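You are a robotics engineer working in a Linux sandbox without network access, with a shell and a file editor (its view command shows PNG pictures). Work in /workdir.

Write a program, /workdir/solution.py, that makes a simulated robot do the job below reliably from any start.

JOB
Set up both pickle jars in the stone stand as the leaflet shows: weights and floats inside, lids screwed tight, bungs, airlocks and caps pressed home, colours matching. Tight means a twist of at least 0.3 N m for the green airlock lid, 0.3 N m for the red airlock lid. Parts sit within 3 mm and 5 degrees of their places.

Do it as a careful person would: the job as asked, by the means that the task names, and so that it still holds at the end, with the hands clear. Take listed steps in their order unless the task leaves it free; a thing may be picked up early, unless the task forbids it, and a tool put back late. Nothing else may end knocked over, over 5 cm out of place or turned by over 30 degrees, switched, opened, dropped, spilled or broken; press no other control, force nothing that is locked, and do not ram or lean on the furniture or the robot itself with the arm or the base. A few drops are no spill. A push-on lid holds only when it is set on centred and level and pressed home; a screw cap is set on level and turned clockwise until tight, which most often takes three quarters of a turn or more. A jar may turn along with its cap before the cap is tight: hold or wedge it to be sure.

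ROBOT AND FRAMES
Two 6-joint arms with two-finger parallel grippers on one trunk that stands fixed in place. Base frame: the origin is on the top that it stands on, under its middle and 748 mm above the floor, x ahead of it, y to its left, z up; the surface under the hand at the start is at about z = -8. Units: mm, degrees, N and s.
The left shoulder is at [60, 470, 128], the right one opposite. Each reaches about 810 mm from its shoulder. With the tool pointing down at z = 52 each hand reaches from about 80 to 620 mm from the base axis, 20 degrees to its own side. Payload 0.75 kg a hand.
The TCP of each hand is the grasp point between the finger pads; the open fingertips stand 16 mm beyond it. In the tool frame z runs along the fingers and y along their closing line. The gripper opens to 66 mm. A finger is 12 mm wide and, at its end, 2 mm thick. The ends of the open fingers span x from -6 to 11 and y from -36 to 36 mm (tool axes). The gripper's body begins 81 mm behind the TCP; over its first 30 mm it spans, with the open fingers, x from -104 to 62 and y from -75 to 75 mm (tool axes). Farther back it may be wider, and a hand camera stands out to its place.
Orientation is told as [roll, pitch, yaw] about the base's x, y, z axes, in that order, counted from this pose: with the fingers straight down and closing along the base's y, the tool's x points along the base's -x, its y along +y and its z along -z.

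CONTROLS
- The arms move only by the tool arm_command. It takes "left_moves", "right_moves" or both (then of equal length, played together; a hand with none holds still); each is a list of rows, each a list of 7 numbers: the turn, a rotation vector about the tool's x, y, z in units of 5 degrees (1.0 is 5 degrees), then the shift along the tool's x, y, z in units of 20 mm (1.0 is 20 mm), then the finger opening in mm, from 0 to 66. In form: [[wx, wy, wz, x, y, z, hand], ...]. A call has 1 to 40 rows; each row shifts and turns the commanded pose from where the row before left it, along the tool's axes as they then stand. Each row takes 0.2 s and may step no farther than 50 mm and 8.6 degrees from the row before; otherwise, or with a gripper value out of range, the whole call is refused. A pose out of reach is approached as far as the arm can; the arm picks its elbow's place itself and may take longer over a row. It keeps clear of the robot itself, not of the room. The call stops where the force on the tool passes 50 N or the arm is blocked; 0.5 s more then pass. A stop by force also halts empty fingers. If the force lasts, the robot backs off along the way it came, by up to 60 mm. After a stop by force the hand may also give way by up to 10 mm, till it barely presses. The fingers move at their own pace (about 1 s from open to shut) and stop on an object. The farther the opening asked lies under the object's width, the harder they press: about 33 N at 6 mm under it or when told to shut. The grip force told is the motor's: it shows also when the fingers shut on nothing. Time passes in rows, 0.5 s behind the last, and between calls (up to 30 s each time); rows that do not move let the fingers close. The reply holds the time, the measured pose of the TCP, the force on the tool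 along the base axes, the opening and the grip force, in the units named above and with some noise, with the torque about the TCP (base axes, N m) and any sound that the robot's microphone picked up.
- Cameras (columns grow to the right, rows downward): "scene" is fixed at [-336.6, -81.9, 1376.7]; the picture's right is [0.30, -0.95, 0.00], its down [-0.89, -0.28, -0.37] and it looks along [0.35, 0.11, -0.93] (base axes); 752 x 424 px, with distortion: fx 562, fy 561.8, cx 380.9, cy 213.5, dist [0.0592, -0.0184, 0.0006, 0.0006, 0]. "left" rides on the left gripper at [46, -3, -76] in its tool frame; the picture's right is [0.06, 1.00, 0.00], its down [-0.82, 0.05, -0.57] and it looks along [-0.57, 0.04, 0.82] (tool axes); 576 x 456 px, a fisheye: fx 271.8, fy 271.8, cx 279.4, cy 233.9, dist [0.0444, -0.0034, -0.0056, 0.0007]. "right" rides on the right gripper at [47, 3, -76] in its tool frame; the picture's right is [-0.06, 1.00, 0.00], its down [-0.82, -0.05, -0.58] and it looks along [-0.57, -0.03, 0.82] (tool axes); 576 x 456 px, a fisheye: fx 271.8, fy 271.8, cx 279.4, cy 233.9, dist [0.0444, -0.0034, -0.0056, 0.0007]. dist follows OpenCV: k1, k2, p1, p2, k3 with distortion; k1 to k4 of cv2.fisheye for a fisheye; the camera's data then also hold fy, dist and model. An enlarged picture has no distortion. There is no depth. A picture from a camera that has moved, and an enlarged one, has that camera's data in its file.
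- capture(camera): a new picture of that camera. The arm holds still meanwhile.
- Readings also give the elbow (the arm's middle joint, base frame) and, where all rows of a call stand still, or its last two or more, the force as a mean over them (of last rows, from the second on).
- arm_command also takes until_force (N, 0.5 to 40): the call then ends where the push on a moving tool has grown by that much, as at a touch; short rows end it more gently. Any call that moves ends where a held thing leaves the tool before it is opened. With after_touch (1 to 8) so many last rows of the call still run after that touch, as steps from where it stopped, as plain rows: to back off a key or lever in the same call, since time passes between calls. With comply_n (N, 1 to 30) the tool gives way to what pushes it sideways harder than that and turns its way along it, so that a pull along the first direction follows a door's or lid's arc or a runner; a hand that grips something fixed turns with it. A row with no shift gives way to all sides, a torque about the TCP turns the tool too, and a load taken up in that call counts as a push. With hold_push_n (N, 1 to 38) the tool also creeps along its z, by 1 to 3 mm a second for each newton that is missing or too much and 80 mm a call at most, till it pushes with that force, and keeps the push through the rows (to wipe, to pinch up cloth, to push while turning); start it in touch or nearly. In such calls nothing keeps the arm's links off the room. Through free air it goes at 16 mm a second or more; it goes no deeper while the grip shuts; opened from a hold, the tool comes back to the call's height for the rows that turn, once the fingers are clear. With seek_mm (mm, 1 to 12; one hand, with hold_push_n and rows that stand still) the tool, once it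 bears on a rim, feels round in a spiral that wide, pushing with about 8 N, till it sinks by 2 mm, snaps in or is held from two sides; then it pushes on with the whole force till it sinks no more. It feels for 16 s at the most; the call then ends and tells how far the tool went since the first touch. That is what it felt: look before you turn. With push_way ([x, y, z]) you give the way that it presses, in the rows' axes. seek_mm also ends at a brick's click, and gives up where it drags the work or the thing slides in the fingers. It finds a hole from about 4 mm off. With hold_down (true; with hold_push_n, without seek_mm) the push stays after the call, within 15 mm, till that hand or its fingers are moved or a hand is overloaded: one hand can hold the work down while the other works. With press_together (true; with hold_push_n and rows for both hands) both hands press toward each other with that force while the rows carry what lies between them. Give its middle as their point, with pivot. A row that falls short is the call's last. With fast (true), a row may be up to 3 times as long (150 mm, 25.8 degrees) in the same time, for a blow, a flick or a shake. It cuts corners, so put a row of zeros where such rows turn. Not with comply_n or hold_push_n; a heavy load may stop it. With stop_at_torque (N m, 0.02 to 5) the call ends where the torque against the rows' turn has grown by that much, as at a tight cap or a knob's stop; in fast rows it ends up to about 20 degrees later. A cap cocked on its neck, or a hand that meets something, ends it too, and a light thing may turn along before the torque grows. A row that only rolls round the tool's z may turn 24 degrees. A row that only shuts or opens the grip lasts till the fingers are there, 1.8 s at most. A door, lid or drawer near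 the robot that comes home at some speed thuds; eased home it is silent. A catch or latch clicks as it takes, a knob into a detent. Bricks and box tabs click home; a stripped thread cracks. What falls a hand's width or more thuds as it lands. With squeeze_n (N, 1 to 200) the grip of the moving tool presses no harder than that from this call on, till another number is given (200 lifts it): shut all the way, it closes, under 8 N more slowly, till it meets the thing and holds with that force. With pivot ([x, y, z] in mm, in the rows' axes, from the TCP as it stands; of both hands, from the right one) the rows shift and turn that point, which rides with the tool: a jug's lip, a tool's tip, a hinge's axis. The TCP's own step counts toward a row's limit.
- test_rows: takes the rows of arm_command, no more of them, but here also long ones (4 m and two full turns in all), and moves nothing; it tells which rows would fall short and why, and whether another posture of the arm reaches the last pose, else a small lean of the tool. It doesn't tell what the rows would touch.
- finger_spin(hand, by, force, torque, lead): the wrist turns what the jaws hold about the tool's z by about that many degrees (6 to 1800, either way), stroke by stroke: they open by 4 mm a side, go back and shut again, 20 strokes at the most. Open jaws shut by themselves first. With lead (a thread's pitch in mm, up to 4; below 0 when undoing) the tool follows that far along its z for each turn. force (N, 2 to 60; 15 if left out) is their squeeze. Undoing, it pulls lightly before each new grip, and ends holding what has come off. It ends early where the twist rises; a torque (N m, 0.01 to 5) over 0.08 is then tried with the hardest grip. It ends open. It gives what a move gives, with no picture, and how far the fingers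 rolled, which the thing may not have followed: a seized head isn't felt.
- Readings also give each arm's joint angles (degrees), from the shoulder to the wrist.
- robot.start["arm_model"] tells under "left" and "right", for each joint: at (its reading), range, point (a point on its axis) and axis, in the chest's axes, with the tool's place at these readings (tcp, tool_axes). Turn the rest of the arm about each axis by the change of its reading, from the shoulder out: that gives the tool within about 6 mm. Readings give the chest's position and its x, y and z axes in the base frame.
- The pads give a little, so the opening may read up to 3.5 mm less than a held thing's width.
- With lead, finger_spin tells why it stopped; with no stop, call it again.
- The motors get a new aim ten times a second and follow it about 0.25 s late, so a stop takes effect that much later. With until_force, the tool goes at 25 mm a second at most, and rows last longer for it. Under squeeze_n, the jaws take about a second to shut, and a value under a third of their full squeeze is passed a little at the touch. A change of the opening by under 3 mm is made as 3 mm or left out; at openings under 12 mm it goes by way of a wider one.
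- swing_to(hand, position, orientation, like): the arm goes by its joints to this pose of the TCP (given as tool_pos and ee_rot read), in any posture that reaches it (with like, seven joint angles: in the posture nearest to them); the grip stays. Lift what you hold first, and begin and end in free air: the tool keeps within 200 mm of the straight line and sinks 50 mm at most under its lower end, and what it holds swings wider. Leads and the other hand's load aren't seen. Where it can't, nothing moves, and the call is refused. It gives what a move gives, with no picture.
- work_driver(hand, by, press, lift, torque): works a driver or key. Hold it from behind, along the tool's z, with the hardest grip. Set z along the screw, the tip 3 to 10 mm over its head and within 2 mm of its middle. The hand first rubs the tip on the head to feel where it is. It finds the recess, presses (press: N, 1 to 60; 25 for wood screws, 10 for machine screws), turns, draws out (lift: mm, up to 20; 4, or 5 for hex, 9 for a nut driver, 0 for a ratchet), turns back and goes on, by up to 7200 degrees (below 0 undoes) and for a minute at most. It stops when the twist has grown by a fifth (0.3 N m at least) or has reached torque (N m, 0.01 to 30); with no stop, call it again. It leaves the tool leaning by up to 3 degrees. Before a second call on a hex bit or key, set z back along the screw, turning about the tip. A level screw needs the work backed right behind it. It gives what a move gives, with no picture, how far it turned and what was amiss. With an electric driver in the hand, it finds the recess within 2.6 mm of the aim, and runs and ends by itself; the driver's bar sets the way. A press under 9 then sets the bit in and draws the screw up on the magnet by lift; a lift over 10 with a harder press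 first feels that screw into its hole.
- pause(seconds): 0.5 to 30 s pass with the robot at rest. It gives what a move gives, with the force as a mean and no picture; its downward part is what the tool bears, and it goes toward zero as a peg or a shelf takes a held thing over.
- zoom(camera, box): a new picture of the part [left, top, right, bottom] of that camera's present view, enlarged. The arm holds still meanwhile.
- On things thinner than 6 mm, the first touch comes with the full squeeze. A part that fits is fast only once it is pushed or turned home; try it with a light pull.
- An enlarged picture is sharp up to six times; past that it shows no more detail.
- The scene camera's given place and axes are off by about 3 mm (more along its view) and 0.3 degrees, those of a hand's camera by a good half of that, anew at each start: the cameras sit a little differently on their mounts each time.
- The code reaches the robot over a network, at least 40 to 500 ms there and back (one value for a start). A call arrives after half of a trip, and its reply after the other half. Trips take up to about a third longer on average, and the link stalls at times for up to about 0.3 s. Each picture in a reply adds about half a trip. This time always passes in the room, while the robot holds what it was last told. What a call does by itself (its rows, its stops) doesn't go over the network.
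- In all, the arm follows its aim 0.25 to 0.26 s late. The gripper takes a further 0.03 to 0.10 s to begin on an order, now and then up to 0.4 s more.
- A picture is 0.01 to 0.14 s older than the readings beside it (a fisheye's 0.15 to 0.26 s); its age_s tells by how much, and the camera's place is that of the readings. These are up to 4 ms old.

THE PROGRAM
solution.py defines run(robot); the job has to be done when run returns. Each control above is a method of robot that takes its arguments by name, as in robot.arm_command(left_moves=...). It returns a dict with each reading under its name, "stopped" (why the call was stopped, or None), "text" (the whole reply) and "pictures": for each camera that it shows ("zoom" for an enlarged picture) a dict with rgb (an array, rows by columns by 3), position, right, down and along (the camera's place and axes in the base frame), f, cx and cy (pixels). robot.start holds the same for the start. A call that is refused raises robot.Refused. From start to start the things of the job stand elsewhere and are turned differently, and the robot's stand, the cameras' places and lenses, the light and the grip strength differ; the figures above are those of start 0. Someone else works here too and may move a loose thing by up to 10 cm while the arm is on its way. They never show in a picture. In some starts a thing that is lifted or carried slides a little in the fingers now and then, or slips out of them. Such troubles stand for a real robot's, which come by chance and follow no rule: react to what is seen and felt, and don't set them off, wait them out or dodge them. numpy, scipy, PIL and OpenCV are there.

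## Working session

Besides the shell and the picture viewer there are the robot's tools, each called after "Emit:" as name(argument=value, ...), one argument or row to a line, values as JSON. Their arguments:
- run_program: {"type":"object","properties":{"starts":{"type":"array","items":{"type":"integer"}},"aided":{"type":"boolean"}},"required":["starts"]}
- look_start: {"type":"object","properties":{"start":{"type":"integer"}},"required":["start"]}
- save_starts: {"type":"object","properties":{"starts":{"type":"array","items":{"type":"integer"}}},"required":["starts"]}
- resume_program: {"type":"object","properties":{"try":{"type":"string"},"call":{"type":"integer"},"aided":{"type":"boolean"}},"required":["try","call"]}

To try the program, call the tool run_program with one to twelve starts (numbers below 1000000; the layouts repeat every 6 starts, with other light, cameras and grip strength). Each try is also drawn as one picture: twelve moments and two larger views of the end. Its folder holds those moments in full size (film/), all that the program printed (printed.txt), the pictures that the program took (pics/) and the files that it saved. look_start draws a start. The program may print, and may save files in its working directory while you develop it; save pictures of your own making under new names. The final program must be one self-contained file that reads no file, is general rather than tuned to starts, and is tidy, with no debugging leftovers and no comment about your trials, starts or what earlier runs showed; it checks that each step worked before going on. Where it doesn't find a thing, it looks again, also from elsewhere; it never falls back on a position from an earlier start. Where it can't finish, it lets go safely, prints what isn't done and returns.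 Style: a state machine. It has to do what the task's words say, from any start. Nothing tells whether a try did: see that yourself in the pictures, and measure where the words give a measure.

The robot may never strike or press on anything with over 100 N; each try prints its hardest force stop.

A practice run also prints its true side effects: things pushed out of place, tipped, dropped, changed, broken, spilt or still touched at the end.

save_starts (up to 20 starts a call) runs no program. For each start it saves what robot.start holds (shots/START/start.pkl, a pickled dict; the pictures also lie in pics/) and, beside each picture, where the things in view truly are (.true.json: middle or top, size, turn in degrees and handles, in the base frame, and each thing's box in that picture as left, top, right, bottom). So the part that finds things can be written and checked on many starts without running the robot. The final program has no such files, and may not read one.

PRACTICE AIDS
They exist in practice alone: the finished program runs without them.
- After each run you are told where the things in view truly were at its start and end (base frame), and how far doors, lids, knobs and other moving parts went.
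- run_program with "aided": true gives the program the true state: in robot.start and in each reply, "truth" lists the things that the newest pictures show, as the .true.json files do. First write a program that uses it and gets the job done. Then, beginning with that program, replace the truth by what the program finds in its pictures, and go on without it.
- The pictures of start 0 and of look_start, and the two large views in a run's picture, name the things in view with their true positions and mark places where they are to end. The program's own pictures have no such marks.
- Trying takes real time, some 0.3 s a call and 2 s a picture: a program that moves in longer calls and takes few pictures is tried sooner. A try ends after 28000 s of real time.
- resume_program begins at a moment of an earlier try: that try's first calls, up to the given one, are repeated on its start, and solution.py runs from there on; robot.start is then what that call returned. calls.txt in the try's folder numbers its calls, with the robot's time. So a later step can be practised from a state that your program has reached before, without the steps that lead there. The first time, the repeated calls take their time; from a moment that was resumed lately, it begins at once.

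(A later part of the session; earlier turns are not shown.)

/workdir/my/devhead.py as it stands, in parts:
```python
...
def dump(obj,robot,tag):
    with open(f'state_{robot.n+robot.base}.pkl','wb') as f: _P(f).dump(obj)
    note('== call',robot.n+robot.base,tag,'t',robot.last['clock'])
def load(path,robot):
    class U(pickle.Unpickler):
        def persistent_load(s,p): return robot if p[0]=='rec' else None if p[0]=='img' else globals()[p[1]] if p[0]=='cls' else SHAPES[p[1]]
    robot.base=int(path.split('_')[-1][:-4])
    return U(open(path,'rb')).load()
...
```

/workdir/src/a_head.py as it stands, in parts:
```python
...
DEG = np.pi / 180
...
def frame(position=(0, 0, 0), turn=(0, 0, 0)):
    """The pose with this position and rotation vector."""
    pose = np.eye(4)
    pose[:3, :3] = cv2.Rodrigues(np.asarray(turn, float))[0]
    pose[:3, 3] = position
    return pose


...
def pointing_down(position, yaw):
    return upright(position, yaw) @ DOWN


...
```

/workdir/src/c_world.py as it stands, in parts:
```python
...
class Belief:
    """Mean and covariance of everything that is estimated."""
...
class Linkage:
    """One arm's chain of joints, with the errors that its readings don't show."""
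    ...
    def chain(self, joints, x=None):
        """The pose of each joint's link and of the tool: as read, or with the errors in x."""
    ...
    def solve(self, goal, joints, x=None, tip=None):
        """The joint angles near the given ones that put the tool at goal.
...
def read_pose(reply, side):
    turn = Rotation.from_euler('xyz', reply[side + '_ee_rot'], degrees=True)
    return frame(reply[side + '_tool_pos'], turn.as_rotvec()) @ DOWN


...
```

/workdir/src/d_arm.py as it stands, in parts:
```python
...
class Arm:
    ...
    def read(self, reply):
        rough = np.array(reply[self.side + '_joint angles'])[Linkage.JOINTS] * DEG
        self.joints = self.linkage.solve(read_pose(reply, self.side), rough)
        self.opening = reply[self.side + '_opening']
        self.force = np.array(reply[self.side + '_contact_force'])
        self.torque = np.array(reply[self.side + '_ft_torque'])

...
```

```bash
cd /workdir && python3 -c "
import pickle
L=pickle.load(open('runs/016_start0/log.pkl','rb'))
for i in (185,194,195): print(L[i][2]['text'][:1200]); print({k:v for k,v in L[i][1].items() if 'moves' not in k})
print(L[194][2].keys())
for t in L[194][2]['truth']: print(t)
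"
```

```text
clock: 356.1
left_tool_pos: [124.4, 42.9, 143.7]
left_ee_rot: [1.9, -2.9, -98.2]
left_contact_force: [1.8, -9.3, 0.4]
left_mean force: [1.8, -8.48, 0.28]
left_ft_torque: [0.06, -0.2, 0.22]
left_opening: 56.3
left_grasp_force: 33.1
left_joint angles: [81.9, 13.3, 0.0, 88.8, -1.1, 74.6, -16.0]
left_elbow: [78.0, 344.0, 405.9]
right_tool_pos: [176.2, -331.2, 206.8]
right_ee_rot: [-2.5, -1.1, 91.6]
right_contact_force: [2.5, 4.7, 2.1]
right_mean force: [2.61, 4.8, 2.59]
right_ft_torque: [0.18, -0.16, 0.02]
right_opening: 20.7
right_grasp_force: 0.0
right_joint angles: [51.5, -35.9, 0.0, 125.8, -1.3, 87.7, -40.1]
right_elbow: [-19.1, -570.1, 406.2]
left joints allow a turn about the tool's z of: [150.0, -190.0]
chest position: [0.1, 0.1, 128.2]
chest axes: [[1.0, 0.0, 0.0], [0.0, 1.0, 0.0], [0.0, 0.0, 1.0]]
{'stop_at_torque': 0.14}
clock: 374.5
left_tool_pos: [125.0, 45.5, 144.7]
left_ee_rot: [-1.8, 2.6, 76.7]
left_contact_force: [0.0, 0.3, -0.3]
left_ft_torque: [-0.08, -0.14, -0.01]
left_opening: 56.3
left_grasp_force: 32.4
left_joint angles: [81.6, 12.9, 0.0, 89.3, -0.7, 74.7, 158.5]
left_elbow: [78.0, 346.0, 407.0]
right_tool_pos: [176.3, -331.3, 206.8]
right_ee_rot: [-2.5, -1.1, 91.6]
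right_contact_force: [0.0, 0.5, -0.3]
right_ft_torque: [-0.02, 0.07, 0.0]
right_opening: 20.7
right_grasp_force: 0.0
right_joint angles: [51.4, -35.9, 0.0, 125.8, -1.3, 87.7, -40.2]
right_elbow: [-19.1, -570.1, 406.2]
left joints allow a turn about the tool's z of: [330.0, -10.0]
chest position: [0.1, 0.1, 128.2]
chest axes: [[1.0, 0.0, 0.0], [0.0, 1.0, 0.0], [0.0, 0.0, 1.0]]
stopped in row 3 (left hand): the torque grew by the amount asked; the commanded pose is now the measured one
{'stop_at_torque': 0.14}
clock: 376.1
left_tool_pos: [125.0, 45.1, 144.6]
left_ee_rot: [-1.9, 2.2, 70.3]
left_contact_force: [-0.3, -1.1, 4.6]
left_ft_torque: [0.1, -0.12, -0.1]
left_opening: 56.3
left_grasp_force: 32.7
left_joint angles: [81.6, 13.2, 0.0, 88.9, -0.6, 75.0, 152.1]
left_elbow: [78.1, 345.0, 406.8]
right_tool_pos: [176.3, -331.3, 206.8]
right_ee_rot: [-2.5, -1.1, 91.6]
right_contact_force: [0.2, -0.6, 0.9]
right_ft_torque: [-0.03, -0.01, -0.03]
right_opening: 20.7
right_grasp_force: 0.1
right_joint angles: [51.4, -35.9, 0.0, 125.8, -1.3, 87.7, -40.2]
right_elbow: [-19.1, -570.1, 406.2]
left joints allow a turn about the tool's z of: [320.0, -20.0]
chest position: [0.1, 0.1, 128.2]
chest axes: [[1.0, 0.0, 0.0], [0.0, 1.0, 0.0], [0.0, 0.0, 1.0]]
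stopped in row 4 (left hand): the torque grew by the amount asked; the commanded pose is now the measured one
{'stop_at_torque': 0.14}
dict_keys(['stopped', 'text', 'clock', 'left_tool_pos', 'left_ee_rot', 'left_contact_force', 'left_ft_torque', 'left_opening', 'left_grasp_force', 'left_joint angles', 'left_elbow', 'right_tool_pos', 'right_ee_rot', 'right_contact_force', 'right_ft_torque', 'right_opening', 'right_grasp_force', 'right_joint angles', 'right_elbow', "left joints allow a turn about the tool's z of", 'chest position', 'chest axes', 'stopped in row 3 (left hand)', 'truth', 'pictures'])
{'name': 'jar stand', 'centre': [149.0, 8.0, 9.0], 'size': [196.0, 92.0, 34.0], 'yaw': -71.0, 'tilt': 0, 'foot_top_z': [-8.0, 26.0]}
{'name': 'green tomato jar', 'centre': [132.0, 57.0, 70.0], 'size': [58.0, 58.0, 132.0], 'yaw': -70.0, 'tilt': 0, 'foot_top_z': [4.0, 137.0]}
{'name': 'pickle weight', 'centre': [133.0, 58.0, 119.0], 'size': [38.0, 38.0, 26.0], 'yaw': -94.0, 'tilt': 0, 'foot_top_z': [106.0, 132.0]}
{'name': 'airlock float', 'centre': [59.0, 264.0, 19.0], 'size': [22.0, 22.0, 34.0], 'yaw': -84.0, 'tilt': 0, 'foot_top_z': [2.0, 36.0]}
{'name': 'red pepper jar', 'centre': [167.0, -41.0, 70.0], 'size': [58.0, 58.0, 132.0], 'yaw': -71.0, 'tilt': 0, 'foot_top_z': [4.0, 136.0]}
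{'name': 'pickle weight', 'centre': [167.0, -41.0, 119.0], 'size': [38.0, 38.0, 26.0], 'yaw': -56.0, 'tilt': 0, 'foot_top_z': [106.0, 132.0]}
{'name': 'airlock float', 'centre': [74.0, -232.0, 19.0], 'size': [22.0, 22.0, 34.0], 'yaw': -94.0, 'tilt': 0, 'foot_top_z': [2.0, 36.0]}
{'name': 'green airlock lid', 'centre': [132.0, 57.0, 134.0], 'size': [58.0, 58.0, 22.0], 'yaw': -147.0, 'tilt': 0, 'foot_top_z': [123.0, 145.0]}
{'name': 'green bung', 'centre': [80.0, 203.0, 13.0], 'size': [25.0, 24.0, 19.0], 'yaw': -84.0, 'tilt': 0, 'foot_top_z': [3.0, 22.0]}
{'name': 'green airlock', 'centre': [158.0, 331.0, 41.0], 'size': [33.0, 33.0, 73.0], 'yaw': -84.0, 'tilt': 0, 'foot_top_z': [4.0, 77.0]}
{'name': 'green airlock cap', 'centre': [68.0, 328.0, 8.0], 'size': [39.0, 39.0, 12.0], 'yaw': -84.0, 'tilt': 0, 'foot_top_z': [2.0, 14.0]}
{'name': 'red airlock lid', 'centre': [173.0, -181.0, 13.0], 'size': [58.0, 58.0, 22.0], 'yaw': -94.0, 'tilt': 0, 'foot_top_z': [2.0, 24.0]}
{'name': 'red bung', 'centre': [93.0, -170.0, 13.0], 'size': [25.0, 24.0, 19.0], 'yaw': -94.0, 'tilt': 0, 'foot_top_z': [3.0, 22.0]}
{'name': 'red airlock', 'centre': [174.0, -296.0, 41.0], 'size': [33.0, 33.0, 73.0], 'yaw': -94.0, 'tilt': 0, 'foot_top_z': [4.0, 77.0]}
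{'name': 'red airlock cap', 'centre': [84.0, -296.0, 8.0], 'size': [39.0, 39.0, 12.0], 'yaw': -94.0, 'tilt': 0, 'foot_top_z': [2.0, 14.0]}
{'name': 'pepper board', 'centre': [174.0, -236.0, 7.0], 'size': [200.0, 270.0, 30.0], 'yaw': -94.0, 'tilt': 0, 'foot_top_z': [-8.0, 22.0]}
```

```bash
cd /workdir && cat my/dv.py | head -40; cat > my/fr2.py <<'EOF'
import pickle,sys,glob
exec(''.join(open(f).read() for f in sorted(glob.glob('/workdir/src/[a-c]_*.py'))))
np.set_printoptions(suppress=True,linewidth=200,precision=2)
def data(run):
    L=pickle.load(open(f'/workdir/runs/{run}/log.pkl','rb')); st=L[0][2]; out={}
    for side in ('left','right'):
        lk=Linkage(st,side,Belief()); cmd=read_pose(st,side)
        def q_of(r): return lk.solve(read_pose(r,side),np.array(r[side+'_joint angles'])[Linkage.JOINTS]*DEG)
        q=q_of(st); aim=q.copy(); R=[]
        for n,(name,kw,r) in enumerate(L):
            if name!='arm_command': continue
            rows=kw.get(side+'_moves'); aims=[aim]
            if r['stopped']:
                break
            if rows is None: continue
            for row in rows:
                cmd=cmd@frame(np.array(row[3:6])*20,np.array(row[:3])*5*DEG); aims.append(lk.solve(cmd,aims[-1]))
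            aim=aims[-1]; q1=q_of(r)
            links,tool=lk.chain(q1)
            ax=np.array([l[:3,:3]@a for l,a in zip(links,lk.axes)]); lev=tool[:3,3]-np.array([l[:3,3] for l in links])
            J=np.c_[np.cross(ax,lev),ax]
            tau=J@np.r_[r[side+'_contact_force'],1000*np.array(r[side+'_ft_torque'])]
            R.append(dict(n=n,q0=q,q=q1,aims=np.array(aims),tau=tau,J=J,op=r[side+'_opening'],gf=r[side+'_grasp_force'],z=tool[2,3],F=r[side+'_contact_force']))
            q=q1
        out[side]=R
    return out
if __name__=='__main__':
    D={r:data(r) for r in ['016_start0','016_start5']+[f'015_start{k}' for k in (1,2,3,4,5,12)]}
    pickle.dump(D,open('/workdir/my/fr2.pkl','wb'))
    for r in D:
      for s in D[r]:
        R=D[r][s]; d=np.array([x['aims'][-1]-x['q'] for x in R])/DEG; t=np.array([x['tau'] for x in R])/1000
        o=[]
        for j in range(6):
            p=np.polyfit(d[:,j],t[:,j],1); o.append(f'{-p[0]/DEG:6.1f} {p[1]/p[0]:5.2f} ({np.std(t[:,j]-np.polyval(p,d[:,j]))/abs(p[0]):.2f})')
        print(r,s,len(R),' | '.join(o))
EOF
python3 my/fr2.py
```

```text
# offline helpers
import sys,pickle,glob,json,time
sys.path.insert(0,'/workdir/my')
exec(''.join(open(f).read() for f in sorted(glob.glob('/workdir/src/[a-c]_*.py'))))
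np.set_printoptions(suppress=True,linewidth=200,precision=2)
class FakeArm:
    def __init__(s,start,side,w): s.linkage=Linkage(start,side,w.belief); s.opening=66; s.side=side
def oldrun(run):
    log=pickle.load(open(run+'/log.pkl','rb'))
    files=sorted(glob.glob(run+'/pics/*.png'),key=lambda f:int(f.split('/')[-1].split('_')[0]))
    files=[f for f in files if not f.split('/')[-1].startswith('000')]
    out=[]; last=log[0][2]; k=0
    for n,kw,r in log[1:]:
        if 'left_tool_pos' in r: last=r
        for c,p in r['pictures'].items():
            out.append((files[k],kw['camera'],p,last)); k+=1
    return log[0][2],out
def mkview(item,arms):
    f,h,p,last=item; p=dict(p,rgb=cv2.imread(f)[:,:,::-1].copy()); a=arms[h]; L=a.linkage; a.opening=last[h+'_opening']
    q=L.solve(camera_pose(p)@inverse(L.lens),np.array(last[h+'_joint angles'])[L.JOINTS]*DEG)
    v=View(p,a,q); v.raw=p['rgb']; v.file=f; L.look_from(q); return v
def overlay(w,v,sc=1,things=None,hid=False):
    im=cv2.resize(np.clip(v.rgb[:,:,::-1],0,255).astype(np.uint8),None,fx=sc,fy=sc,interpolation=cv2.INTER_CUBIC)
    for t in things or w.in_view(v):
        f=Fit(v,t.shape,w.in_camera(v,t,w.belief.x),np.eye(6),w.screens(v,t))
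        for u in v.project(carry(f.pose,f.points)): cv2.circle(im,tuple(((u+.5)*sc-.5).round().astype(int)),1,(255,0,255),-1)
    return im
def sheet(ims,cols,out='/workdir/my/m.png',size=None):
    if size: ims=[cv2.resize(i,None,fx=size/max(i.shape[:2]),fy=size/max(i.shape[:2]),interpolation=cv2.INTER_AREA) for i in ims]
    H=max(i.shape[0] for i in ims);W=max(i.shape[1] for i in ims); rows=(len(ims)+cols-1)//cols
    M=np.zeros((rows*H,cols*W,3),np.uint8)
    for k,im in enumerate(ims): M[k//cols*H:k//cols*H+im.shape[0],k%cols*W:k%cols*W+im.shape[1]]=im
    cv2.imwrite(out,M)
016_start0 left 92   16.6  0.36 (0.83) |   23.2  0.65 (2.12) |  194.3 -0.03 (0.32) |    6.0 -0.91 (1.41) |  -44.3 -0.05 (1.32) |    1.7  0.53 (1.20)
016_start0 right 58    3.4 -0.42 (4.59) |   42.3 -0.72 (1.53) |  230.1  0.29 (0.30) |    3.1 -0.48 (2.60) |  -38.7 -0.18 (1.74) |    0.1  2.00 (14.61)
016_start5 left 170   29.5  0.17 (0.44) |   47.9 -0.41 (1.95) |  250.3  0.09 (0.30) |   -1.0 -0.24 (7.10) |  -96.9  0.06 (0.76) |    1.8  0.47 (0.86)
016_start5 right 58   16.6  0.27 (0.87) |   46.1  0.39 (1.00) |  177.5  0.33 (0.33) |    0.2 -1.88 (36.78) |  -24.7 -0.55 (1.99) |    2.5  0.49 (0.51)
015_start1 left 7   -9.5  0.53 (1.14) |  -17.4  0.41 (0.46) |  256.6  0.39 (0.21) |    8.0 -0.59 (0.95) |   49.0 -0.14 (1.56) |    0.5 -1.13 (4.15)
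015_start1 right 7   -9.2  0.34 (1.18) |  -28.8  0.59 (0.59) |  217.6  0.41 (0.24) |   10.6 -0.31 (0.65) | -108.7 -0.31 (0.75) |   -1.2  0.71 (1.80)
015_start2 left 7   -3.2  0.36 (2.29) |  -33.9  0.70 (0.53) |  232.1  0.28 (0.24) |    9.3 -0.49 (0.33) | -157.4 -0.09 (0.39) |    0.4 -2.48 (3.67)
015_start2 right 7   18.4  0.57 (0.30) |  -17.2  1.72 (1.00) |  323.1  0.06 (0.22) |  -13.1 -0.62 (0.73) |   46.5  0.21 (1.70) |    3.1  0.16 (0.45)
015_start3 left 7   14.9  0.30 (0.60) |  -44.1  0.27 (0.33) |  205.5  0.36 (0.48) |   -2.4  0.08 (1.75) |  -37.4 -0.39 (2.32) |   -0.5  0.53 (2.86)
015_start3 right 7   -6.8  1.61 (1.86) |  -21.2  0.09 (0.60) |  161.4  0.78 (0.38) |   10.1 -0.93 (0.63) | -151.1 -0.46 (0.47) |   -1.0  1.32 (2.00)
015_start4 left 7   -3.4  3.01 (4.03) |  -25.9  0.42 (0.71) |  275.2  0.42 (0.27) |    5.7 -1.22 (1.14) |  -91.3 -0.28 (0.93) |   -2.0  0.47 (0.53)
015_start4 right 7   -8.0 -0.01 (1.54) |  -18.1  0.57 (0.81) |  231.5  0.34 (0.23) |    8.3 -0.08 (0.71) |   51.1 -0.04 (1.34) |   -2.4  0.77 (0.35)
015_start5 left 7   -3.6 -0.06 (2.91) |  -23.2  0.96 (0.36) |  213.4  0.08 (0.16) |   17.1 -0.55 (0.33) | -131.1 -0.09 (0.60) |   -2.3  1.02 (0.50)
015_start5 right 7   -3.8  2.52 (3.67) |  -23.8  1.40 (0.81) |  240.0  0.11 (0.26) |    1.7 -3.27 (4.67) | -108.2 -0.03 (0.66) |    2.3  0.59 (0.62)
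015_start12 left 7  -16.4  0.64 (0.20) |  -16.5  1.01 (0.71) |  198.9  0.24 (0.17) |   13.5 -0.65 (0.27) | -156.5 -0.08 (0.41) |    1.8 -0.44 (0.87)
015_start12 right 7   -7.5 -0.41 (1.49) |  -25.3  0.22 (0.85) |  180.9  0.54 (0.41) |    9.6  0.16 (0.59) |  -93.2 -0.52 (0.83) |   -0.6  0.73 (1.69)
```

```bash
cd /workdir && cat > my/fr3.py <<'EOF'
import pickle,numpy as np,sys
np.set_printoptions(suppress=True,linewidth=200,precision=2)
DEG=np.pi/180
D=pickle.load(open('/workdir/my/fr2.pkl','rb'))
f=lambda v,p=2,w=5:' '.join(f'{x:{w}.{p}f}' for x in v)
for x in D[sys.argv[1]][sys.argv[2]]:
    if int(sys.argv[3])<=x['n']<=int(sys.argv[4]):
        print(f"{x['n']:3d} r{len(x['aims'])-1:2d} q",f(x['q'][1:3]/DEG,0,3),'| dq',f((x['q']-x['q0'])[:5]/DEG,1),'| a-q',f((x['aims'][-1]-x['q'])[:5]/DEG),'| tau',f(x['tau'][:3]/1000,1,4),'L' if x['gf']>3 else '')
EOF
python3 my/fr3.py 016_start5 left 0 69
```

```text
  2 r 7 q -29 107 | dq -13.6 -27.3  25.7   0.1   0.7 | a-q -0.19 -0.55  0.36 -0.03  0.32 | tau  0.2  0.0 -2.1 
  3 r21 q -23 104 | dq  53.0   5.8  -3.2  -0.5  -2.3 | a-q -0.18  0.97  0.15  0.45 -0.17 | tau -0.4 -0.9 -1.0 
  5 r 7 q -16 103 | dq  23.8   6.9  -0.8  -0.4  -5.5 | a-q -0.69 -0.68  0.48  0.93 -0.36 | tau  0.3 -0.2 -2.0 
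  7 r 9 q  -2  84 | dq -32.8  13.8 -19.1   0.7   5.0 | a-q -0.49  0.54 -0.31  0.56  0.12 | tau  0.5  0.6  2.8 
  9 r 7 q  16  63 | dq  11.9  18.7 -21.3  -0.0   2.7 | a-q -0.15  0.60  0.04  0.58 -0.11 | tau -0.1 -1.8 -1.5 
 11 r11 q -17 104 | dq -30.5 -32.9  40.7  -0.1  -7.7 | a-q -0.15 -0.83  0.37  0.46 -0.45 | tau  0.3 -0.4 -2.8 
 13 r 5 q -34 117 | dq   8.5 -17.8  13.3  -0.1   3.3 | a-q -0.51 -0.41  0.21  0.54  0.58 | tau -0.1 -0.2 -2.2 
 25 r 9 q  -5 102 | dq   5.3  29.1 -15.0   0.0 -12.8 | a-q -0.21  0.54  0.34  0.49 -0.16 | tau  0.4 -1.0 -1.1 
 27 r 4 q  -4 108 | dq  -0.1   1.1   6.5   0.0  -7.8 | a-q  0.21  0.64  0.42  0.30 -0.35 | tau  0.0 -1.2 -1.3 
 29 r 3 q  -4 108 | dq   0.4   0.3   0.0  -0.0  -0.1 | a-q  0.08  0.62 -0.61  0.47 -0.09 | tau  0.0  0.8  2.9 
 30 r 3 q  -4 108 | dq  -0.0   0.2  -0.4  -0.0   0.0 | a-q -0.31  0.61 -0.51  0.49 -0.18 | tau  0.1  0.7  2.7 
 31 r 9 q  -0 116 | dq  -0.4   3.7   8.0  -0.4 -12.3 | a-q  0.03  0.61  0.51  0.57 -0.30 | tau -0.1 -1.2 -1.4 
 32 r 4 q   0 116 | dq   0.4   0.5   0.3  -0.0   0.1 | a-q  0.22  0.70  0.45  0.46 -0.22 | tau -0.2 -1.0 -1.2 
 33 r 1 q   0 116 | dq   0.1   0.0   0.0   0.0  -0.1 | a-q  0.16  0.69  0.40  0.46 -0.16 | tau -0.4 -1.2 -0.9 L
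 34 r 5 q  -1 112 | dq   0.1  -1.5  -3.6  -0.0   6.4 | a-q  0.18 -1.77 -0.87  0.50  0.34 | tau -0.1  3.3  2.5 L
 35 r10 q  20  78 | dq  21.3  20.9 -34.0  -0.1  12.1 | a-q -0.04 -0.01 -0.97  0.74  0.20 | tau -0.3  3.0  4.9 L
 37 r 5 q  18  87 | dq  -1.2  -2.2   8.9  -0.1  -5.3 | a-q -0.35 -2.84  0.48  0.80 -0.52 | tau  0.4  2.0 -2.0 L
 39 r 3 q  16  89 | dq  -0.1  -1.2   1.9   0.0  -2.4 | a-q -0.35 -2.49  0.03  0.86 -0.09 | tau  0.6  1.5 -2.6 L
 40 r 3 q  16  89 | dq   0.3   0.0   0.0  -0.0  -0.3 | a-q -0.12 -2.51  0.01  0.73 -0.02 | tau -0.3  1.7 -2.1 L
 41 r 3 q  16  90 | dq  -0.3  -0.4   0.6   0.0   0.1 | a-q -0.26 -2.59  0.13  0.69 -0.29 | tau  0.0  2.0 -2.2 L
 42 r 3 q  16  90 | dq  -0.1   0.0  -0.0  -0.1  -0.3 | a-q -0.18 -1.20 -0.83  0.78  0.12 | tau -0.1  2.7  1.8 L
 43 r 3 q  16  90 | dq   0.2   0.0  -0.0   0.0  -0.0 | a-q -0.02 -1.18 -0.89  0.71 -0.07 | tau  0.2  3.2  3.5 L
 44 r 3 q  16  89 | dq  -0.2  -0.0  -0.6   0.3   0.2 | a-q -0.30 -0.15 -0.75  0.75 -0.04 | tau -0.3  3.0  4.6 L
 45 r 4 q  16  89 | dq  -0.0   0.0  -0.0  -0.2   0.5 | a-q -0.26 -0.11 -0.68  0.85  0.17 | tau -0.4  2.9  4.7 L
 46 r 3 q  16  89 | dq   0.0   0.2  -0.1   0.1   0.0 | a-q -0.28 -0.08 -0.19  0.82 -0.05 | tau -0.1  1.9  2.2 L
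 48 r 3 q  16  88 | dq  -0.0  -0.2  -1.4  -0.0   1.4 | a-q -0.24 -2.83 -0.67  0.73  0.29 | tau  0.1  4.0  2.5 L
 49 r 4 q  19  78 | dq   1.3   3.3  -9.5   0.0   5.7 | a-q -0.08 -0.35 -0.56  0.80  0.28 | tau -0.1  2.9  4.8 L
 51 r 5 q  17  88 | dq  -1.2  -2.2   9.4  -0.0  -5.0 | a-q -0.27 -2.64  0.28  0.79 -0.39 | tau  0.0  2.1 -1.9 L
 53 r 4 q  17  87 | dq   0.2   0.0  -0.4  -0.2  -0.3 | a-q -0.10 -0.17 -1.03  0.89  0.07 | tau -0.3  2.7  4.5 L
 54 r 4 q  18  87 | dq   0.0   0.7  -0.0  -0.2  -0.2 | a-q -0.13  0.02 -0.50  0.90  0.10 | tau  0.2  1.6  2.2 L
 55 r 3 q  18  88 | dq   0.2   0.0   0.4  -0.1  -0.1 | a-q -0.15 -0.38 -0.00  0.89 -0.02 | tau -0.0  0.6 -0.6 L
 56 r 3 q  18  89 | dq  -0.4   0.0   0.9   0.5  -1.1 | a-q -0.32 -2.58  0.32  0.99 -0.49 | tau  0.1  1.7 -1.9 L
 57 r 4 q  17  89 | dq  -0.3  -0.7   0.1   0.2   0.0 | a-q -0.04 -2.70  0.27  0.61 -0.32 | tau  0.0  2.0 -2.2 L
 58 r 3 q  17  89 | dq   0.1  -0.0  -0.1  -0.0  -0.1 | a-q  0.01 -2.77 -0.80  0.77 -0.20 | tau -0.0  4.3  3.0 L
 59 r 3 q  17  89 | dq   0.1  -0.1   0.5  -0.1  -0.8 | a-q  0.04 -1.24  0.66  0.68 -0.74 | tau -0.5  1.1 -0.6 L
 60 r 3 q  17  90 | dq   0.1  -0.0   0.6  -0.0  -0.8 | a-q -0.10 -0.82  0.31  0.72 -0.30 | tau  0.2  0.9 -0.8 L
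 61 r 3 q  17  90 | dq  -0.1  -0.0   0.6  -0.1  -0.7 | a-q -0.33 -0.64  0.07  0.78 -0.12 | tau  0.3  1.1 -0.3 L
 62 r 5 q  17  91 | dq  -0.1   0.0   0.9  -0.0  -1.1 | a-q -0.28 -0.16  0.19  0.79 -0.51 | tau  0.2  0.1  0.1 L
 63 r 5 q  17  92 | dq  -0.0   0.2   0.6   0.0  -0.9 | a-q -0.26 -0.08  0.06  0.75 -0.37 | tau  0.3  0.8  0.8 L
 64 r 4 q  17  92 | dq  -0.0   0.1   0.2   0.0  -0.4 | a-q -0.26  0.01  0.07  0.71 -0.37 | tau  0.2  0.2 -0.0 L
 65 r 4 q  17  92 | dq  -0.0   0.3  -0.3   0.0   0.3 | a-q -0.21 -0.27 -0.76  0.69 -0.43 | tau  0.4  3.0  5.0 L
 66 r 4 q  17  92 | dq   0.0  -0.0   0.5  -0.0  -0.5 | a-q  0.08 -0.05 -0.11  0.70  0.04 | tau -0.0  0.6 -0.3 L
 67 r 3 q  18  92 | dq   0.0   0.2  -0.2  -0.0   0.3 | a-q  0.07 -0.28 -0.63  0.72 -0.04 | tau -0.2  2.3  3.5 L
 68 r 3 q  18  92 | dq  -0.0   0.0  -0.1   0.1  -0.2 | a-q  0.07 -0.11 -0.16  0.64 -0.07 | tau -0.3  1.8  2.7 L
```

```bash
cd /workdir && python3 - <<'EOF'
import pickle,glob
for f in sorted(glob.glob('shots/*/start.pkl'))[:20]:
    s=pickle.load(open(f,'rb')); print(f[6:9],s['left_tool_pos'],s['left_ee_rot'],s['right_tool_pos'],s['right_ee_rot'],s['left_joint angles'],s['arm_model']['left']['at'] if f[6:8]=='0/' else '')
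EOF
sed -i 's/cmd=read_pose(st,side)$/cmd=pointing_down(st[side+"_tool_pos"],0)/' my/fr2.py; python3 my/fr2.py >/dev/null; python3 my/fr3.py 016_start5 left 0 45;  python3 my/fr3.py 016_start0 right 0 160 | awk 'NR%2==0'
```

```text
0/s [407.4, 413.2, 266.8] [0.0, 0.6, 0.0] [289.9, -7.9, 211.1] [-0.9, 0.5, 0.0] [9.3, -0.5, 0.0, 83.3, 0.1, 97.9, 9.2] [9.28, -0.52, 0.0, 83.29, 0.07, 97.9, 9.24]
1/s [331.4, 125.5, 217.3] [0.7, 0.4, 0.0] [325.6, -140.7, 264.5] [-0.6, 0.5, 0.0] [51.8, 16.5, 0.0, 70.1, 0.0, 94.3, 51.7] 
10/ [331.2, 126.6, 259.2] [0.6, 0.5, -0.1] [330.6, -127.9, 217.0] [-0.6, 0.6, 0.0] [51.7, 17.5, 0.0, 60.4, 0.0, 102.9, 51.6] 
11/ [395.2, 359.7, 268.8] [0.2, 0.5, -0.1] [289.5, -14.3, 213.6] [-0.9, 0.4, 0.0] [18.2, -0.4, 0.0, 82.7, 0.0, 98.3, 18.1] 
12/ [314.3, 276.5, 333.1] [0.3, 0.4, 0.1] [290.0, -6.7, 211.6] [-0.9, 0.4, 0.0] [37.2, -3.9, 0.0, 74.2, 0.0, 110.3, 37.3] 
13/ [372.0, 192.1, 217.6] [0.6, 0.5, -0.1] [341.3, -94.4, 248.7] [-0.7, 0.5, 0.0] [41.8, 12.0, 0.0, 76.5, -0.1, 92.4, 41.6] 
14/ [424.4, 400.3, 253.2] [0.0, 0.7, -0.1] [353.5, -26.0, 214.5] [-0.4, 0.2, 0.0] [10.8, 2.9, 0.0, 81.6, 0.1, 96.2, 10.7] 
15/ [315.4, 161.6, 239.5] [0.6, 0.5, 0.0] [283.6, -61.3, 240.4] [-0.7, 0.4, 0.0] [50.4, 8.8, 0.0, 76.7, 0.0, 95.4, 50.3] 
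16/ [367.9, 199.3, 217.9] [0.5, 0.5, -0.1] [335.3, -115.0, 216.7] [-0.5, 0.6, 0.1] [41.3, 10.4, 0.0, 78.7, 0.0, 91.7, 41.2] 
17/ [281.7, 215.6, 296.2] [0.4, 0.4, 0.0] [290.1, -4.0, 213.4] [-0.9, 0.4, 0.0] [48.9, -2.4, 0.0, 79.8, 0.1, 103.3, 48.9] 
18/ [285.9, 209.2, 287.6] [0.5, 0.4, 0.0] [350.1, -53.4, 211.7] [-0.8, 0.5, 0.1] [49.1, -1.3, 0.0, 80.1, 0.1, 101.8, 49.0] 
19/ [303.7, 183.5, 299.4] [0.6, 0.4, 0.0] [329.4, -129.8, 217.1] [-0.6, 0.5, 0.1] [49.6, 5.7, 0.0, 69.2, -0.1, 105.8, 49.6] 
2/s [296.3, 350.1, 321.7] [0.2, 0.6, -0.1] [395.0, -470.2, 204.1] [-0.2, 0.6, 0.0] [26.8, -14.9, 0.0, 87.8, 0.1, 107.7, 26.7] 
3/s [375.0, 184.6, 215.3] [0.6, 0.6, -0.1] [346.2, -73.0, 214.2] [-0.8, 0.6, 0.0] [42.2, 13.6, 0.0, 74.6, 0.0, 92.7, 42.0] 
4/s [321.7, 148.2, 249.0] [0.5, 0.3, 0.1] [327.5, -136.5, 217.2] [-0.5, 0.5, 0.1] [50.9, 11.8, 0.0, 70.8, 0.0, 98.1, 50.9] 
5/s [346.9, 278.2, 282.0] [0.4, 0.5, 0.0] [395.2, -470.0, 203.6] [-0.2, 0.7, 0.3] [33.8, -1.5, 0.0, 81.4, -0.1, 100.7, 33.8] 
6/s [306.3, 285.2, 292.0] [0.3, 0.4, 0.0] [348.6, -63.7, 211.6] [-0.8, 0.5, 0.0] [36.9, -8.3, 0.0, 87.1, 0.0, 101.8, 36.8] 
7/s [311.2, 170.2, 274.7] [0.6, 0.3, 0.0] [341.6, -94.0, 238.8] [-0.7, 0.4, 0.0] [50.1, 7.6, 0.0, 71.4, -0.1, 101.6, 50.1] 
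8/s [341.5, 367.6, 311.0] [0.1, 0.6, -0.1] [289.7, -14.0, 213.7] [-0.8, 0.4, 0.0] [19.9, -9.0, 0.0, 84.1, 0.1, 105.5, 19.8] 
9/s [316.7, 159.0, 289.1] [0.6, 0.5, -0.1] [344.2, -85.1, 214.5] [-0.7, 0.6, 0.1] [50.4, 11.2, 0.0, 63.7, 0.1, 105.9, 50.3] 
  2 r 7 q -29 107 | dq -13.6 -27.3  25.7   0.1   0.7 | a-q -0.39 -1.00  1.00  0.19 -0.48 | tau  0.2  0.0 -2.1 
  3 r21 q -23 104 | dq  53.0   5.8  -3.2  -0.5  -2.3 | a-q  0.11  0.61  0.75  0.08 -0.95 | tau -0.4 -0.9 -1.0 
  5 r 7 q -16 103 | dq  23.8   6.9  -0.8  -0.4  -5.5 | a-q -0.36 -0.88  1.09  0.39 -1.10 | tau  0.3 -0.2 -2.0 
  7 r 9 q  -2  84 | dq -32.8  13.8 -19.1   0.7   5.0 | a-q -0.34  0.16  0.19  0.29 -0.59 | tau  0.5  0.6  2.8 
  9 r 7 q  16  63 | dq  11.9  18.7 -21.3  -0.0   2.7 | a-q -0.00  0.25  0.54  0.19 -0.78 | tau -0.1 -1.8 -1.5 
 11 r11 q -17 104 | dq -30.5 -32.9  40.7  -0.1  -7.7 | a-q -0.10 -1.19  0.86  0.38 -1.22 | tau  0.3 -0.4 -2.8 
 13 r 5 q -34 117 | dq   8.5 -17.8  13.3  -0.1   3.3 | a-q -0.36 -0.80  0.82  0.37 -0.25 | tau -0.1 -0.2 -2.2 
 25 r 9 q  -5 102 | dq   5.3  29.1 -15.0   0.0 -12.8 | a-q -0.13  0.34  0.64  0.27 -0.85 | tau  0.4 -1.0 -1.1 
 27 r 4 q  -4 108 | dq  -0.1   1.1   6.5   0.0  -7.8 | a-q  0.26  0.52  0.63  0.07 -1.04 | tau  0.0 -1.2 -1.3 
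 29 r 3 q  -4 108 | dq   0.4   0.3   0.0  -0.0  -0.1 | a-q  0.13  0.49 -0.40  0.23 -0.78 | tau  0.0  0.8  2.9 
 30 r 3 q  -4 108 | dq  -0.0   0.2  -0.4  -0.0   0.0 | a-q -0.26  0.48 -0.30  0.25 -0.87 | tau  0.1  0.7  2.7 
 31 r 9 q  -0 116 | dq  -0.4   3.7   8.0  -0.4 -12.3 | a-q  0.04  0.62  0.57  0.32 -0.98 | tau -0.1 -1.2 -1.4 
 32 r 4 q   0 116 | dq   0.4   0.5   0.3  -0.0   0.1 | a-q  0.22  0.73  0.50  0.20 -0.90 | tau -0.2 -1.0 -1.2 
 33 r 1 q   0 116 | dq   0.1   0.0   0.0   0.0  -0.1 | a-q  0.17  0.72  0.45  0.20 -0.84 | tau -0.4 -1.2 -0.9 L
 34 r 5 q  -1 112 | dq   0.1  -1.5  -3.6  -0.0   6.4 | a-q  0.22 -1.84 -0.71  0.25 -0.35 | tau -0.1  3.3  2.5 L
 35 r10 q  20  78 | dq  21.3  20.9 -34.0  -0.1  12.1 | a-q  0.03 -0.13 -0.78  0.30 -0.35 | tau -0.3  3.0  4.9 L
 37 r 5 q  18  87 | dq  -1.2  -2.2   8.9  -0.1  -5.3 | a-q -0.30 -2.92  0.64  0.37 -1.09 | tau  0.4  2.0 -2.0 L
 39 r 3 q  16  89 | dq  -0.1  -1.2   1.9   0.0  -2.4 | a-q -0.30 -2.56  0.19  0.42 -0.66 | tau  0.6  1.5 -2.6 L
 40 r 3 q  16  89 | dq   0.3   0.0   0.0  -0.0  -0.3 | a-q -0.07 -2.58  0.17  0.29 -0.59 | tau -0.3  1.7 -2.1 L
 41 r 3 q  16  90 | dq  -0.3  -0.4   0.6   0.0   0.1 | a-q -0.21 -2.66  0.29  0.26 -0.86 | tau  0.0  2.0 -2.2 L
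 42 r 3 q  16  90 | dq  -0.1   0.0  -0.0  -0.1  -0.3 | a-q -0.13 -1.26 -0.69  0.35 -0.44 | tau -0.1  2.7  1.8 L
 43 r 3 q  16  90 | dq   0.2   0.0  -0.0   0.0  -0.0 | a-q  0.03 -1.24 -0.75  0.27 -0.63 | tau  0.2  3.2  3.5 L
 44 r 3 q  16  89 | dq  -0.2  -0.0  -0.6   0.3   0.2 | a-q -0.26 -0.21 -0.63  0.31 -0.59 | tau -0.3  3.0  4.6 L
 45 r 4 q  16  89 | dq  -0.0   0.0  -0.0  -0.2   0.5 | a-q -0.21 -0.17 -0.56  0.41 -0.38 | tau -0.4  2.9  4.7 L
 14 r21 q -23 104 | dq  54.7   6.3  -3.8  -1.6  -2.1 | a-q  0.24  0.16  2.04 -0.09 -2.09 | tau  0.0 -0.7 -1.0 
 18 r10 q  -2  84 | dq -35.0  13.5 -18.8   1.4   5.3 | a-q  0.22  0.27  0.75 -0.18 -1.26 | tau  0.2  0.8  3.0 
 22 r11 q -16 103 | dq -30.4 -33.1  41.2   0.6  -8.0 | a-q -0.28 -1.09  1.81  0.01 -2.02 | tau  0.3 -0.2 -2.5 
 56 r10 q  -1  98 | dq   3.6  32.6 -18.0   0.0 -13.8 | a-q  0.24  0.74  1.03 -0.08 -1.55 | tau -0.0 -1.1 -1.4 
 60 r 3 q   0 104 | dq  -0.6   0.5  -0.1   0.0  -0.0 | a-q  0.12  0.79  0.21 -0.04 -1.60 | tau  0.4  0.8  2.9 
 62 r 3 q   1 104 | dq   0.4  -0.1   0.0  -0.0  -0.0 | a-q  0.29 -0.91  1.16 -0.01 -1.63 | tau -0.5 -0.4 -3.4 
 64 r 3 q   4 111 | dq   0.3   0.6  -0.1  -0.0   0.0 | a-q  0.32  1.23  0.11  0.02 -1.66 | tau  0.1 -0.2  0.8 
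 66 r 5 q   2 108 | dq   0.1  -1.9  -3.5  -0.0   6.3 | a-q  0.19 -1.12 -0.39  0.02 -1.27 | tau -0.2  3.6  3.1 L
 69 r 5 q  20  83 | dq  -1.7  -2.8   9.2   0.2  -5.6 | a-q -0.28 -2.13  0.72  0.42 -1.34 | tau  0.2  1.7 -2.3 L
 72 r 4 q  20  83 | dq  -0.0   0.3   0.1   0.1   0.0 | a-q -0.12  0.22  0.73  0.09 -1.28 | tau  0.0  0.8  0.3 L
 74 r 4 q  20  83 | dq   0.0   0.3  -0.0  -0.1   0.1 | a-q -0.21  0.11 -0.26  0.23 -1.40 | tau  0.2  2.5  3.7 L
 76 r 3 q  19  84 | dq   0.0  -1.1   0.4   0.1  -0.6 | a-q -0.08 -2.41  1.01  0.15 -1.74 | tau -0.2  2.0 -1.5 L
 78 r 3 q  19  85 | dq   0.1  -0.0   0.5  -0.1  -0.6 | a-q -0.14 -0.28  0.82  0.22 -1.70 | tau  0.3  0.8 -0.8 L
 80 r 3 q  19  86 | dq  -0.0  -0.0   0.6  -0.1  -0.4 | a-q -0.18  0.00  0.39  0.23 -1.41 | tau  0.6  0.4 -1.0 L
 82 r 5 q  20  87 | dq  -0.0   0.3   0.4   0.1  -0.7 | a-q -0.16  0.38  0.54  0.10 -1.69 | tau  0.6  0.2 -0.2 L
 84 r 3 q  20  87 | dq   0.0   0.0   0.0   0.0   0.0 | a-q -0.12  0.24 -0.20  0.21 -1.76 | tau  0.1  2.8  4.6 L
 86 r 3 q  20  88 | dq   0.0   0.4   0.1  -0.2  -0.2 | a-q  0.10  0.17  0.48  0.07 -1.47 | tau -0.1  1.3  1.6 L
 89 r 9 q  16  77 | dq  -0.2  -4.1 -11.0   0.2  14.1 | a-q  0.00 -1.74  0.52 -0.06 -1.67 | tau  0.2  2.2  1.8 
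128 r15 q -11 129 | dq  -9.6  25.1   2.6  -0.4 -25.0 | a-q  0.43  1.63  0.83 -0.11 -2.12 | tau  0.0 -1.1 -1.3 
132 r 5 q  -6 133 | dq  -0.1   0.4  -0.1   0.1  -0.2 | a-q  0.12  1.75 -0.24 -0.05 -1.91 | tau  0.2  0.4  2.0 
134 r 4 q  -3 135 | dq   0.1   2.6   1.9   0.0  -4.5 | a-q  0.48  1.88  0.42 -0.39 -2.00 | tau -0.0 -1.2 -1.8 
136 r 5 q  -8 132 | dq  -0.1  -4.8  -2.8   0.0   7.2 | a-q  0.52  0.27 -0.39 -0.29 -1.41 | tau  0.2  1.4  1.6 L
139 r 4 q  18  76 | dq  -0.9  -4.8  11.1   0.7  -5.9 | a-q -0.14 -1.74  1.56  0.18 -2.05 | tau -0.0 -0.3 -3.2 L
142 r 2 q  17  78 | dq   0.3  -0.3   0.5  -0.2  -0.3 | a-q  0.02 -1.53  1.29  0.23 -1.76 | tau -0.2 -0.5 -3.2 L
144 r 3 q  17  79 | dq  -0.2   0.0   0.8   0.1  -0.8 | a-q -0.19  0.62  0.92  0.49 -1.61 | tau  0.1 -1.1 -1.6 L
146 r 5 q  17  81 | dq  -0.0   0.3   1.4   0.0  -1.7 | a-q -0.20  0.78  0.86  0.44 -1.61 | tau -0.0 -1.5 -1.6 L
148 r 4 q  18  83 | dq  -0.0   0.3   0.6   0.1  -0.9 | a-q -0.08  0.79  0.69  0.17 -1.49 | tau -0.0 -1.5 -1.7 L
151 r 1 q  18  83 | dq   0.1  -0.0   0.1  -0.0  -0.4 | a-q  0.07  0.38 -0.09  0.20 -1.28 | tau -0.5 -0.3  0.1 
154 r13 q -36 126 | dq -25.8 -52.3  47.5   0.6   4.5 | a-q  0.23  0.12  1.66  0.03 -1.84 | tau  0.2 -0.3 -2.2 
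```

```bash
cd /workdir && cat > my/fr4.py <<'EOF'
import pickle,numpy as np,sys
from scipy.optimize import least_squares
np.set_printoptions(suppress=True,linewidth=200,precision=2)
DEG=np.pi/180
D=pickle.load(open('/workdir/my/fr2.pkl','rb'))
S=[];arms=[]
for r in D:
  for s in D[r]:
    arms.append((r,s))
    for x in D[r][s]:
        A=x['aims']; d=(A[-1]-x['q'])/DEG; dq=(x['q']-x['q0'])/DEG
        jar=x['gf']>20 and 57.2<x['op']<58 
        if x['gf']>3 and not(jar and len(A)>4 and x['z']>118): continue
        Ji=np.linalg.inv(x['J'].T)[:,:3]/DEG
        for j in range(6):
            da=np.diff(A[:,j])/DEG; da=da[abs(da)>1e-3]
            if len(da)<2: continue
            sg=np.sign(da[-1]); k=len(da)
            while k>0 and da[k-1]*sg>0: k-=1
            run=abs(da[k:].sum())
            if (k==0 and dq[j]*sg>0.5) or run>4:
                l2,l3=-x['J'][1,2]/1000,-x['J'][2,2]/1000
                S.append((len(arms)-1,j,d[j],sg,l2-l3,l3,jar,abs(da[-1]),*Ji[j]))
S=np.array(S); a=S[:,0].astype(int); j=S[:,1].astype(int); d,sg,e,f,jar,v=S[:,2:8].T; Ji=S[:,8:]; n=len(arms)
def model(p):
    off=p[:3*n].reshape(n,3); p=p[3*n:]
    b=p[:6][j]+(j==1)*(p[6]*e+p[7]*f+p[8]*jar*(e+f))+(j==2)*(p[9]*f+p[10]*jar*f)
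    w=p[11:17][j]+(j==1)*(p[17]*e+p[18]*f+p[19]*jar*(e+f))+(j==2)*(p[20]*f+p[21]*jar*f)
    return b+sg*w-(Ji*off[a]).sum(1)
R=least_squares(lambda p:np.r_[model(p)-d,0.003*p],np.zeros(3*n+22),loss='soft_l1',f_scale=.15); p=R.x
print(p[:3*n].reshape(n,3).T); q=p[3*n:]
print('bias',q[:6],'j2 e,f,jar',q[6:9],'j3 f,jar',q[9:11]); print('play',q[11:17],'j2',q[17:20],'j3',q[20:22])
res=d-model(p)
for k in range(6): print(k,(j==k).sum(),res[j==k].std().round(2),'jar',res[(j==k)&(jar>0)].std().round(2), 'per arm play resid',np.array([np.mean((res*sg)[(j==k)&(a==i)]) for i in range(n)]))
print('e',e.min(),e.max(),'f',f.min(),f.max())
for k in (0,1,2,4): print('speed',k,[ (round(np.mean((res*sg)[m]),2),round(np.std((res*sg)[m]),2),m.sum()) for m in [(j==k)&(v>lo)&(v<=hi) for lo,hi in((0,.15),(.15,.4),(.4,1),(1,2),(2,10))] if m.sum()>2])
EOF
python3 my/fr4.py 2>&1 | sed 's/np.float64//g; s/np.int64//g'
```

```text
numpy/_core/_methods.py:222: RuntimeWarning: Degrees of freedom <= 0 for slice
  ret = _var(a, axis=axis, dtype=dtype, out=out, ddof=ddof,
numpy/_core/_methods.py:180: RuntimeWarning: invalid value encountered in divide
  arrmean = um.true_divide(arrmean, div, out=arrmean,
numpy/_core/_methods.py:214: RuntimeWarning: invalid value encountered in scalar divide
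  ret = ret.dtype.type(ret / rcount)
numpy/_core/fromnumeric.py:3860: RuntimeWarning: Mean of empty slice.
  return _methods._mean(a, axis=axis, dtype=dtype,
numpy/_core/_methods.py:144: RuntimeWarning: invalid value encountered in scalar divide
  ret = ret.dtype.type(ret / rcount)
[[-1.24 -0.35 -1.33 -0.74 -0.89 -1.23 -0.51 -0.58 -0.63 -1.46 -1.3  -0.34 -1.38 -1.52 -0.8  -0.08]
 [-0.71 -2.49  0.9  -0.72  1.17 -2.48  2.02  1.81  0.11 -3.13  2.14 -2.16  0.82 -1.    1.35 -2.39]
 [ 4.92  9.55  4.64  4.07  6.    5.72  3.51  4.03  5.34  8.11  4.69  5.59  4.95  5.11  3.45  7.65]]
bias [-0.09 -0.43  0.04  0.21  0.14 -0.06] j2 e,f,jar [-3.31 -0.83 -1.45] j3 f,jar [-1.47 -0.47]
play [0.14 0.64 0.23 0.07 0.25 0.18] j2 [1.85 0.76 0.4 ] j3 [0.83 0.29]
0 139 0.22 jar 0.09 per arm play resid [ 0.07  0.   -0.04  0.12 -0.13  0.03  0.    0.24  0.13 -0.05 -0.11 -0.03  0.01 -0.02 -0.03  0.08]
1 206 0.19 jar 0.16 per arm play resid [ 0.02 -0.14  0.02 -0.02  0.04  0.12 -0.04 -0.04 -0.12  0.14  0.01 -0.06  0.1  -0.05  0.13 -0.05]
2 186 0.25 jar 0.26 per arm play resid [-0.06 -0.02 -0.01 -0.11 -0.05  0.12  0.02 -0.07  0.01  0.16 -0.06 -0.08  0.18  0.05  0.11  0.12]
3 33 0.17 jar nan per arm play resid [-0.01  0.01  0.06   nan  0.08  0.16 -0.16   nan -0.04 -0.02 -0.08  0.04  0.01 -0.05  0.03  0.04]
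4 153 0.21 jar 0.18 per arm play resid [ 0.02 -0.07 -0.   -0.02  0.03  0.08  0.06 -0.05  0.24 -0.07  0.02 -0.1  -0.01 -0.08 -0.02  0.03]
5 151 0.26 jar 0.09 per arm play resid [ 0.06 -0.06 -0.05  0.21  0.15  0.1   0.05  0.1   0.23  0.03 -0.03 -0.04 -0.03 -0.04 -0.06 -0.05]
e -0.13116319408367105 0.1695498956652594 f 0.21528421149056945 0.318829380300654
speed 0 [((-0.12), (0.17), (9)), ((-0.02), (0.2), (13)), ((0.02), (0.15), (8)), ((0.03), (0.21), (50)), ((0.04), (0.25), (59))]
speed 1 [((-0.03), (0.14), (32)), ((-0.01), (0.2), (65)), ((-0.0), (0.2), (23)), ((0.01), (0.19), (84))]
speed 2 [((-0.18), (0.18), (5)), ((-0.03), (0.19), (54)), ((0.01), (0.26), (46)), ((0.02), (0.28), (80))]
speed 4 [((-0.01), (0.28), (20)), ((-0.0), (0.22), (83)), ((0.0), (0.15), (47))]
```

```bash
cd /workdir && cat > my/fr5.py <<'EOF'
import pickle,sys,glob
exec(''.join(open(f).read() for f in sorted(glob.glob('/workdir/src/[a-c]_*.py'))))
f=lambda v,p=2,w=5:' '.join(f'{x:{w}.{p}f}' for x in v)
run,side,a,b=sys.argv[1:5]
L=pickle.load(open(f'/workdir/runs/{run}/log.pkl','rb')); st=L[0][2]
lk=Linkage(st,side,Belief()); cmd=pointing_down(np.array(st[side+'_tool_pos'])+(0,0,5),0)
def q_of(r): return lk.solve(read_pose(r,side),np.array(r[side+'_joint angles'])[Linkage.JOINTS]*DEG)
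q=q_of(st)
for n,(name,kw,r) in enumerate(L):
    if name!='arm_command': continue
    rows=kw.get(side+'_moves')
    for row in rows or []: cmd=cmd@frame(np.array(row[3:6])*20,np.array(row[:3])*5*DEG)
    if r['stopped']: cmd=read_pose(r,side)
    q1=q_of(r); aim=lk.solve(cmd,q1)
    sag=np.array([0,-.85-q1[1],-.37,.2,.14,0]); play=np.array([.14,.96+.56*q1[1],.46,.08,.25,.18])
    if int(a)<=n<=int(b) and (rows or abs(q1-q).max()>.1*DEG): print(n,len(rows or []),'dq',f((q1-q)[:5]/DEG,1),'| (a-q-sag)/play',f((((aim-q1)/DEG-sag)/play)[:5],1),(r['stopped'] or '')[:150])
    q=q1
EOF
python3 my/fr5.py 016_start0 right 150 300 | head -24; python3 - <<'EOF'
import pickle
for r in ('016_start0','016_start5'):
    L=pickle.load(open(f'/workdir/runs/{r}/log.pkl','rb'))
    for i,l in enumerate(L):
        s=l[2].get('stopped')
        if s and 'torque grew' not in s: print(r,i,s)
EOF
```

```text
150 3 dq   0.1   0.1  -0.1  -0.1  -0.0 | (a-q-sag)/play   0.9   1.2  -0.6  -0.2  -3.7 
151 1 dq   0.1  -0.0   0.1  -0.0  -0.4 | (a-q-sag)/play   0.5   1.2  -0.9   0.1  -2.2 
152 5 dq   0.0  -1.4  -5.1   0.1   6.0 | (a-q-sag)/play   0.8  -0.2  -1.2  -2.0  -1.0 
154 13 dq -25.8 -52.3  47.5   0.6   4.5 | (a-q-sag)/play   1.6   0.5   2.4  -2.1  -4.1 
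016_start0 319 stopped in row 27 (left hand): the force on the tool passed its limit at 61 N (the readings are from after the stop); the commanded pose is now the measured one
016_start0 336 stopped in row 3 (left hand): the held thing left the tool; the commanded pose is now the measured one
```

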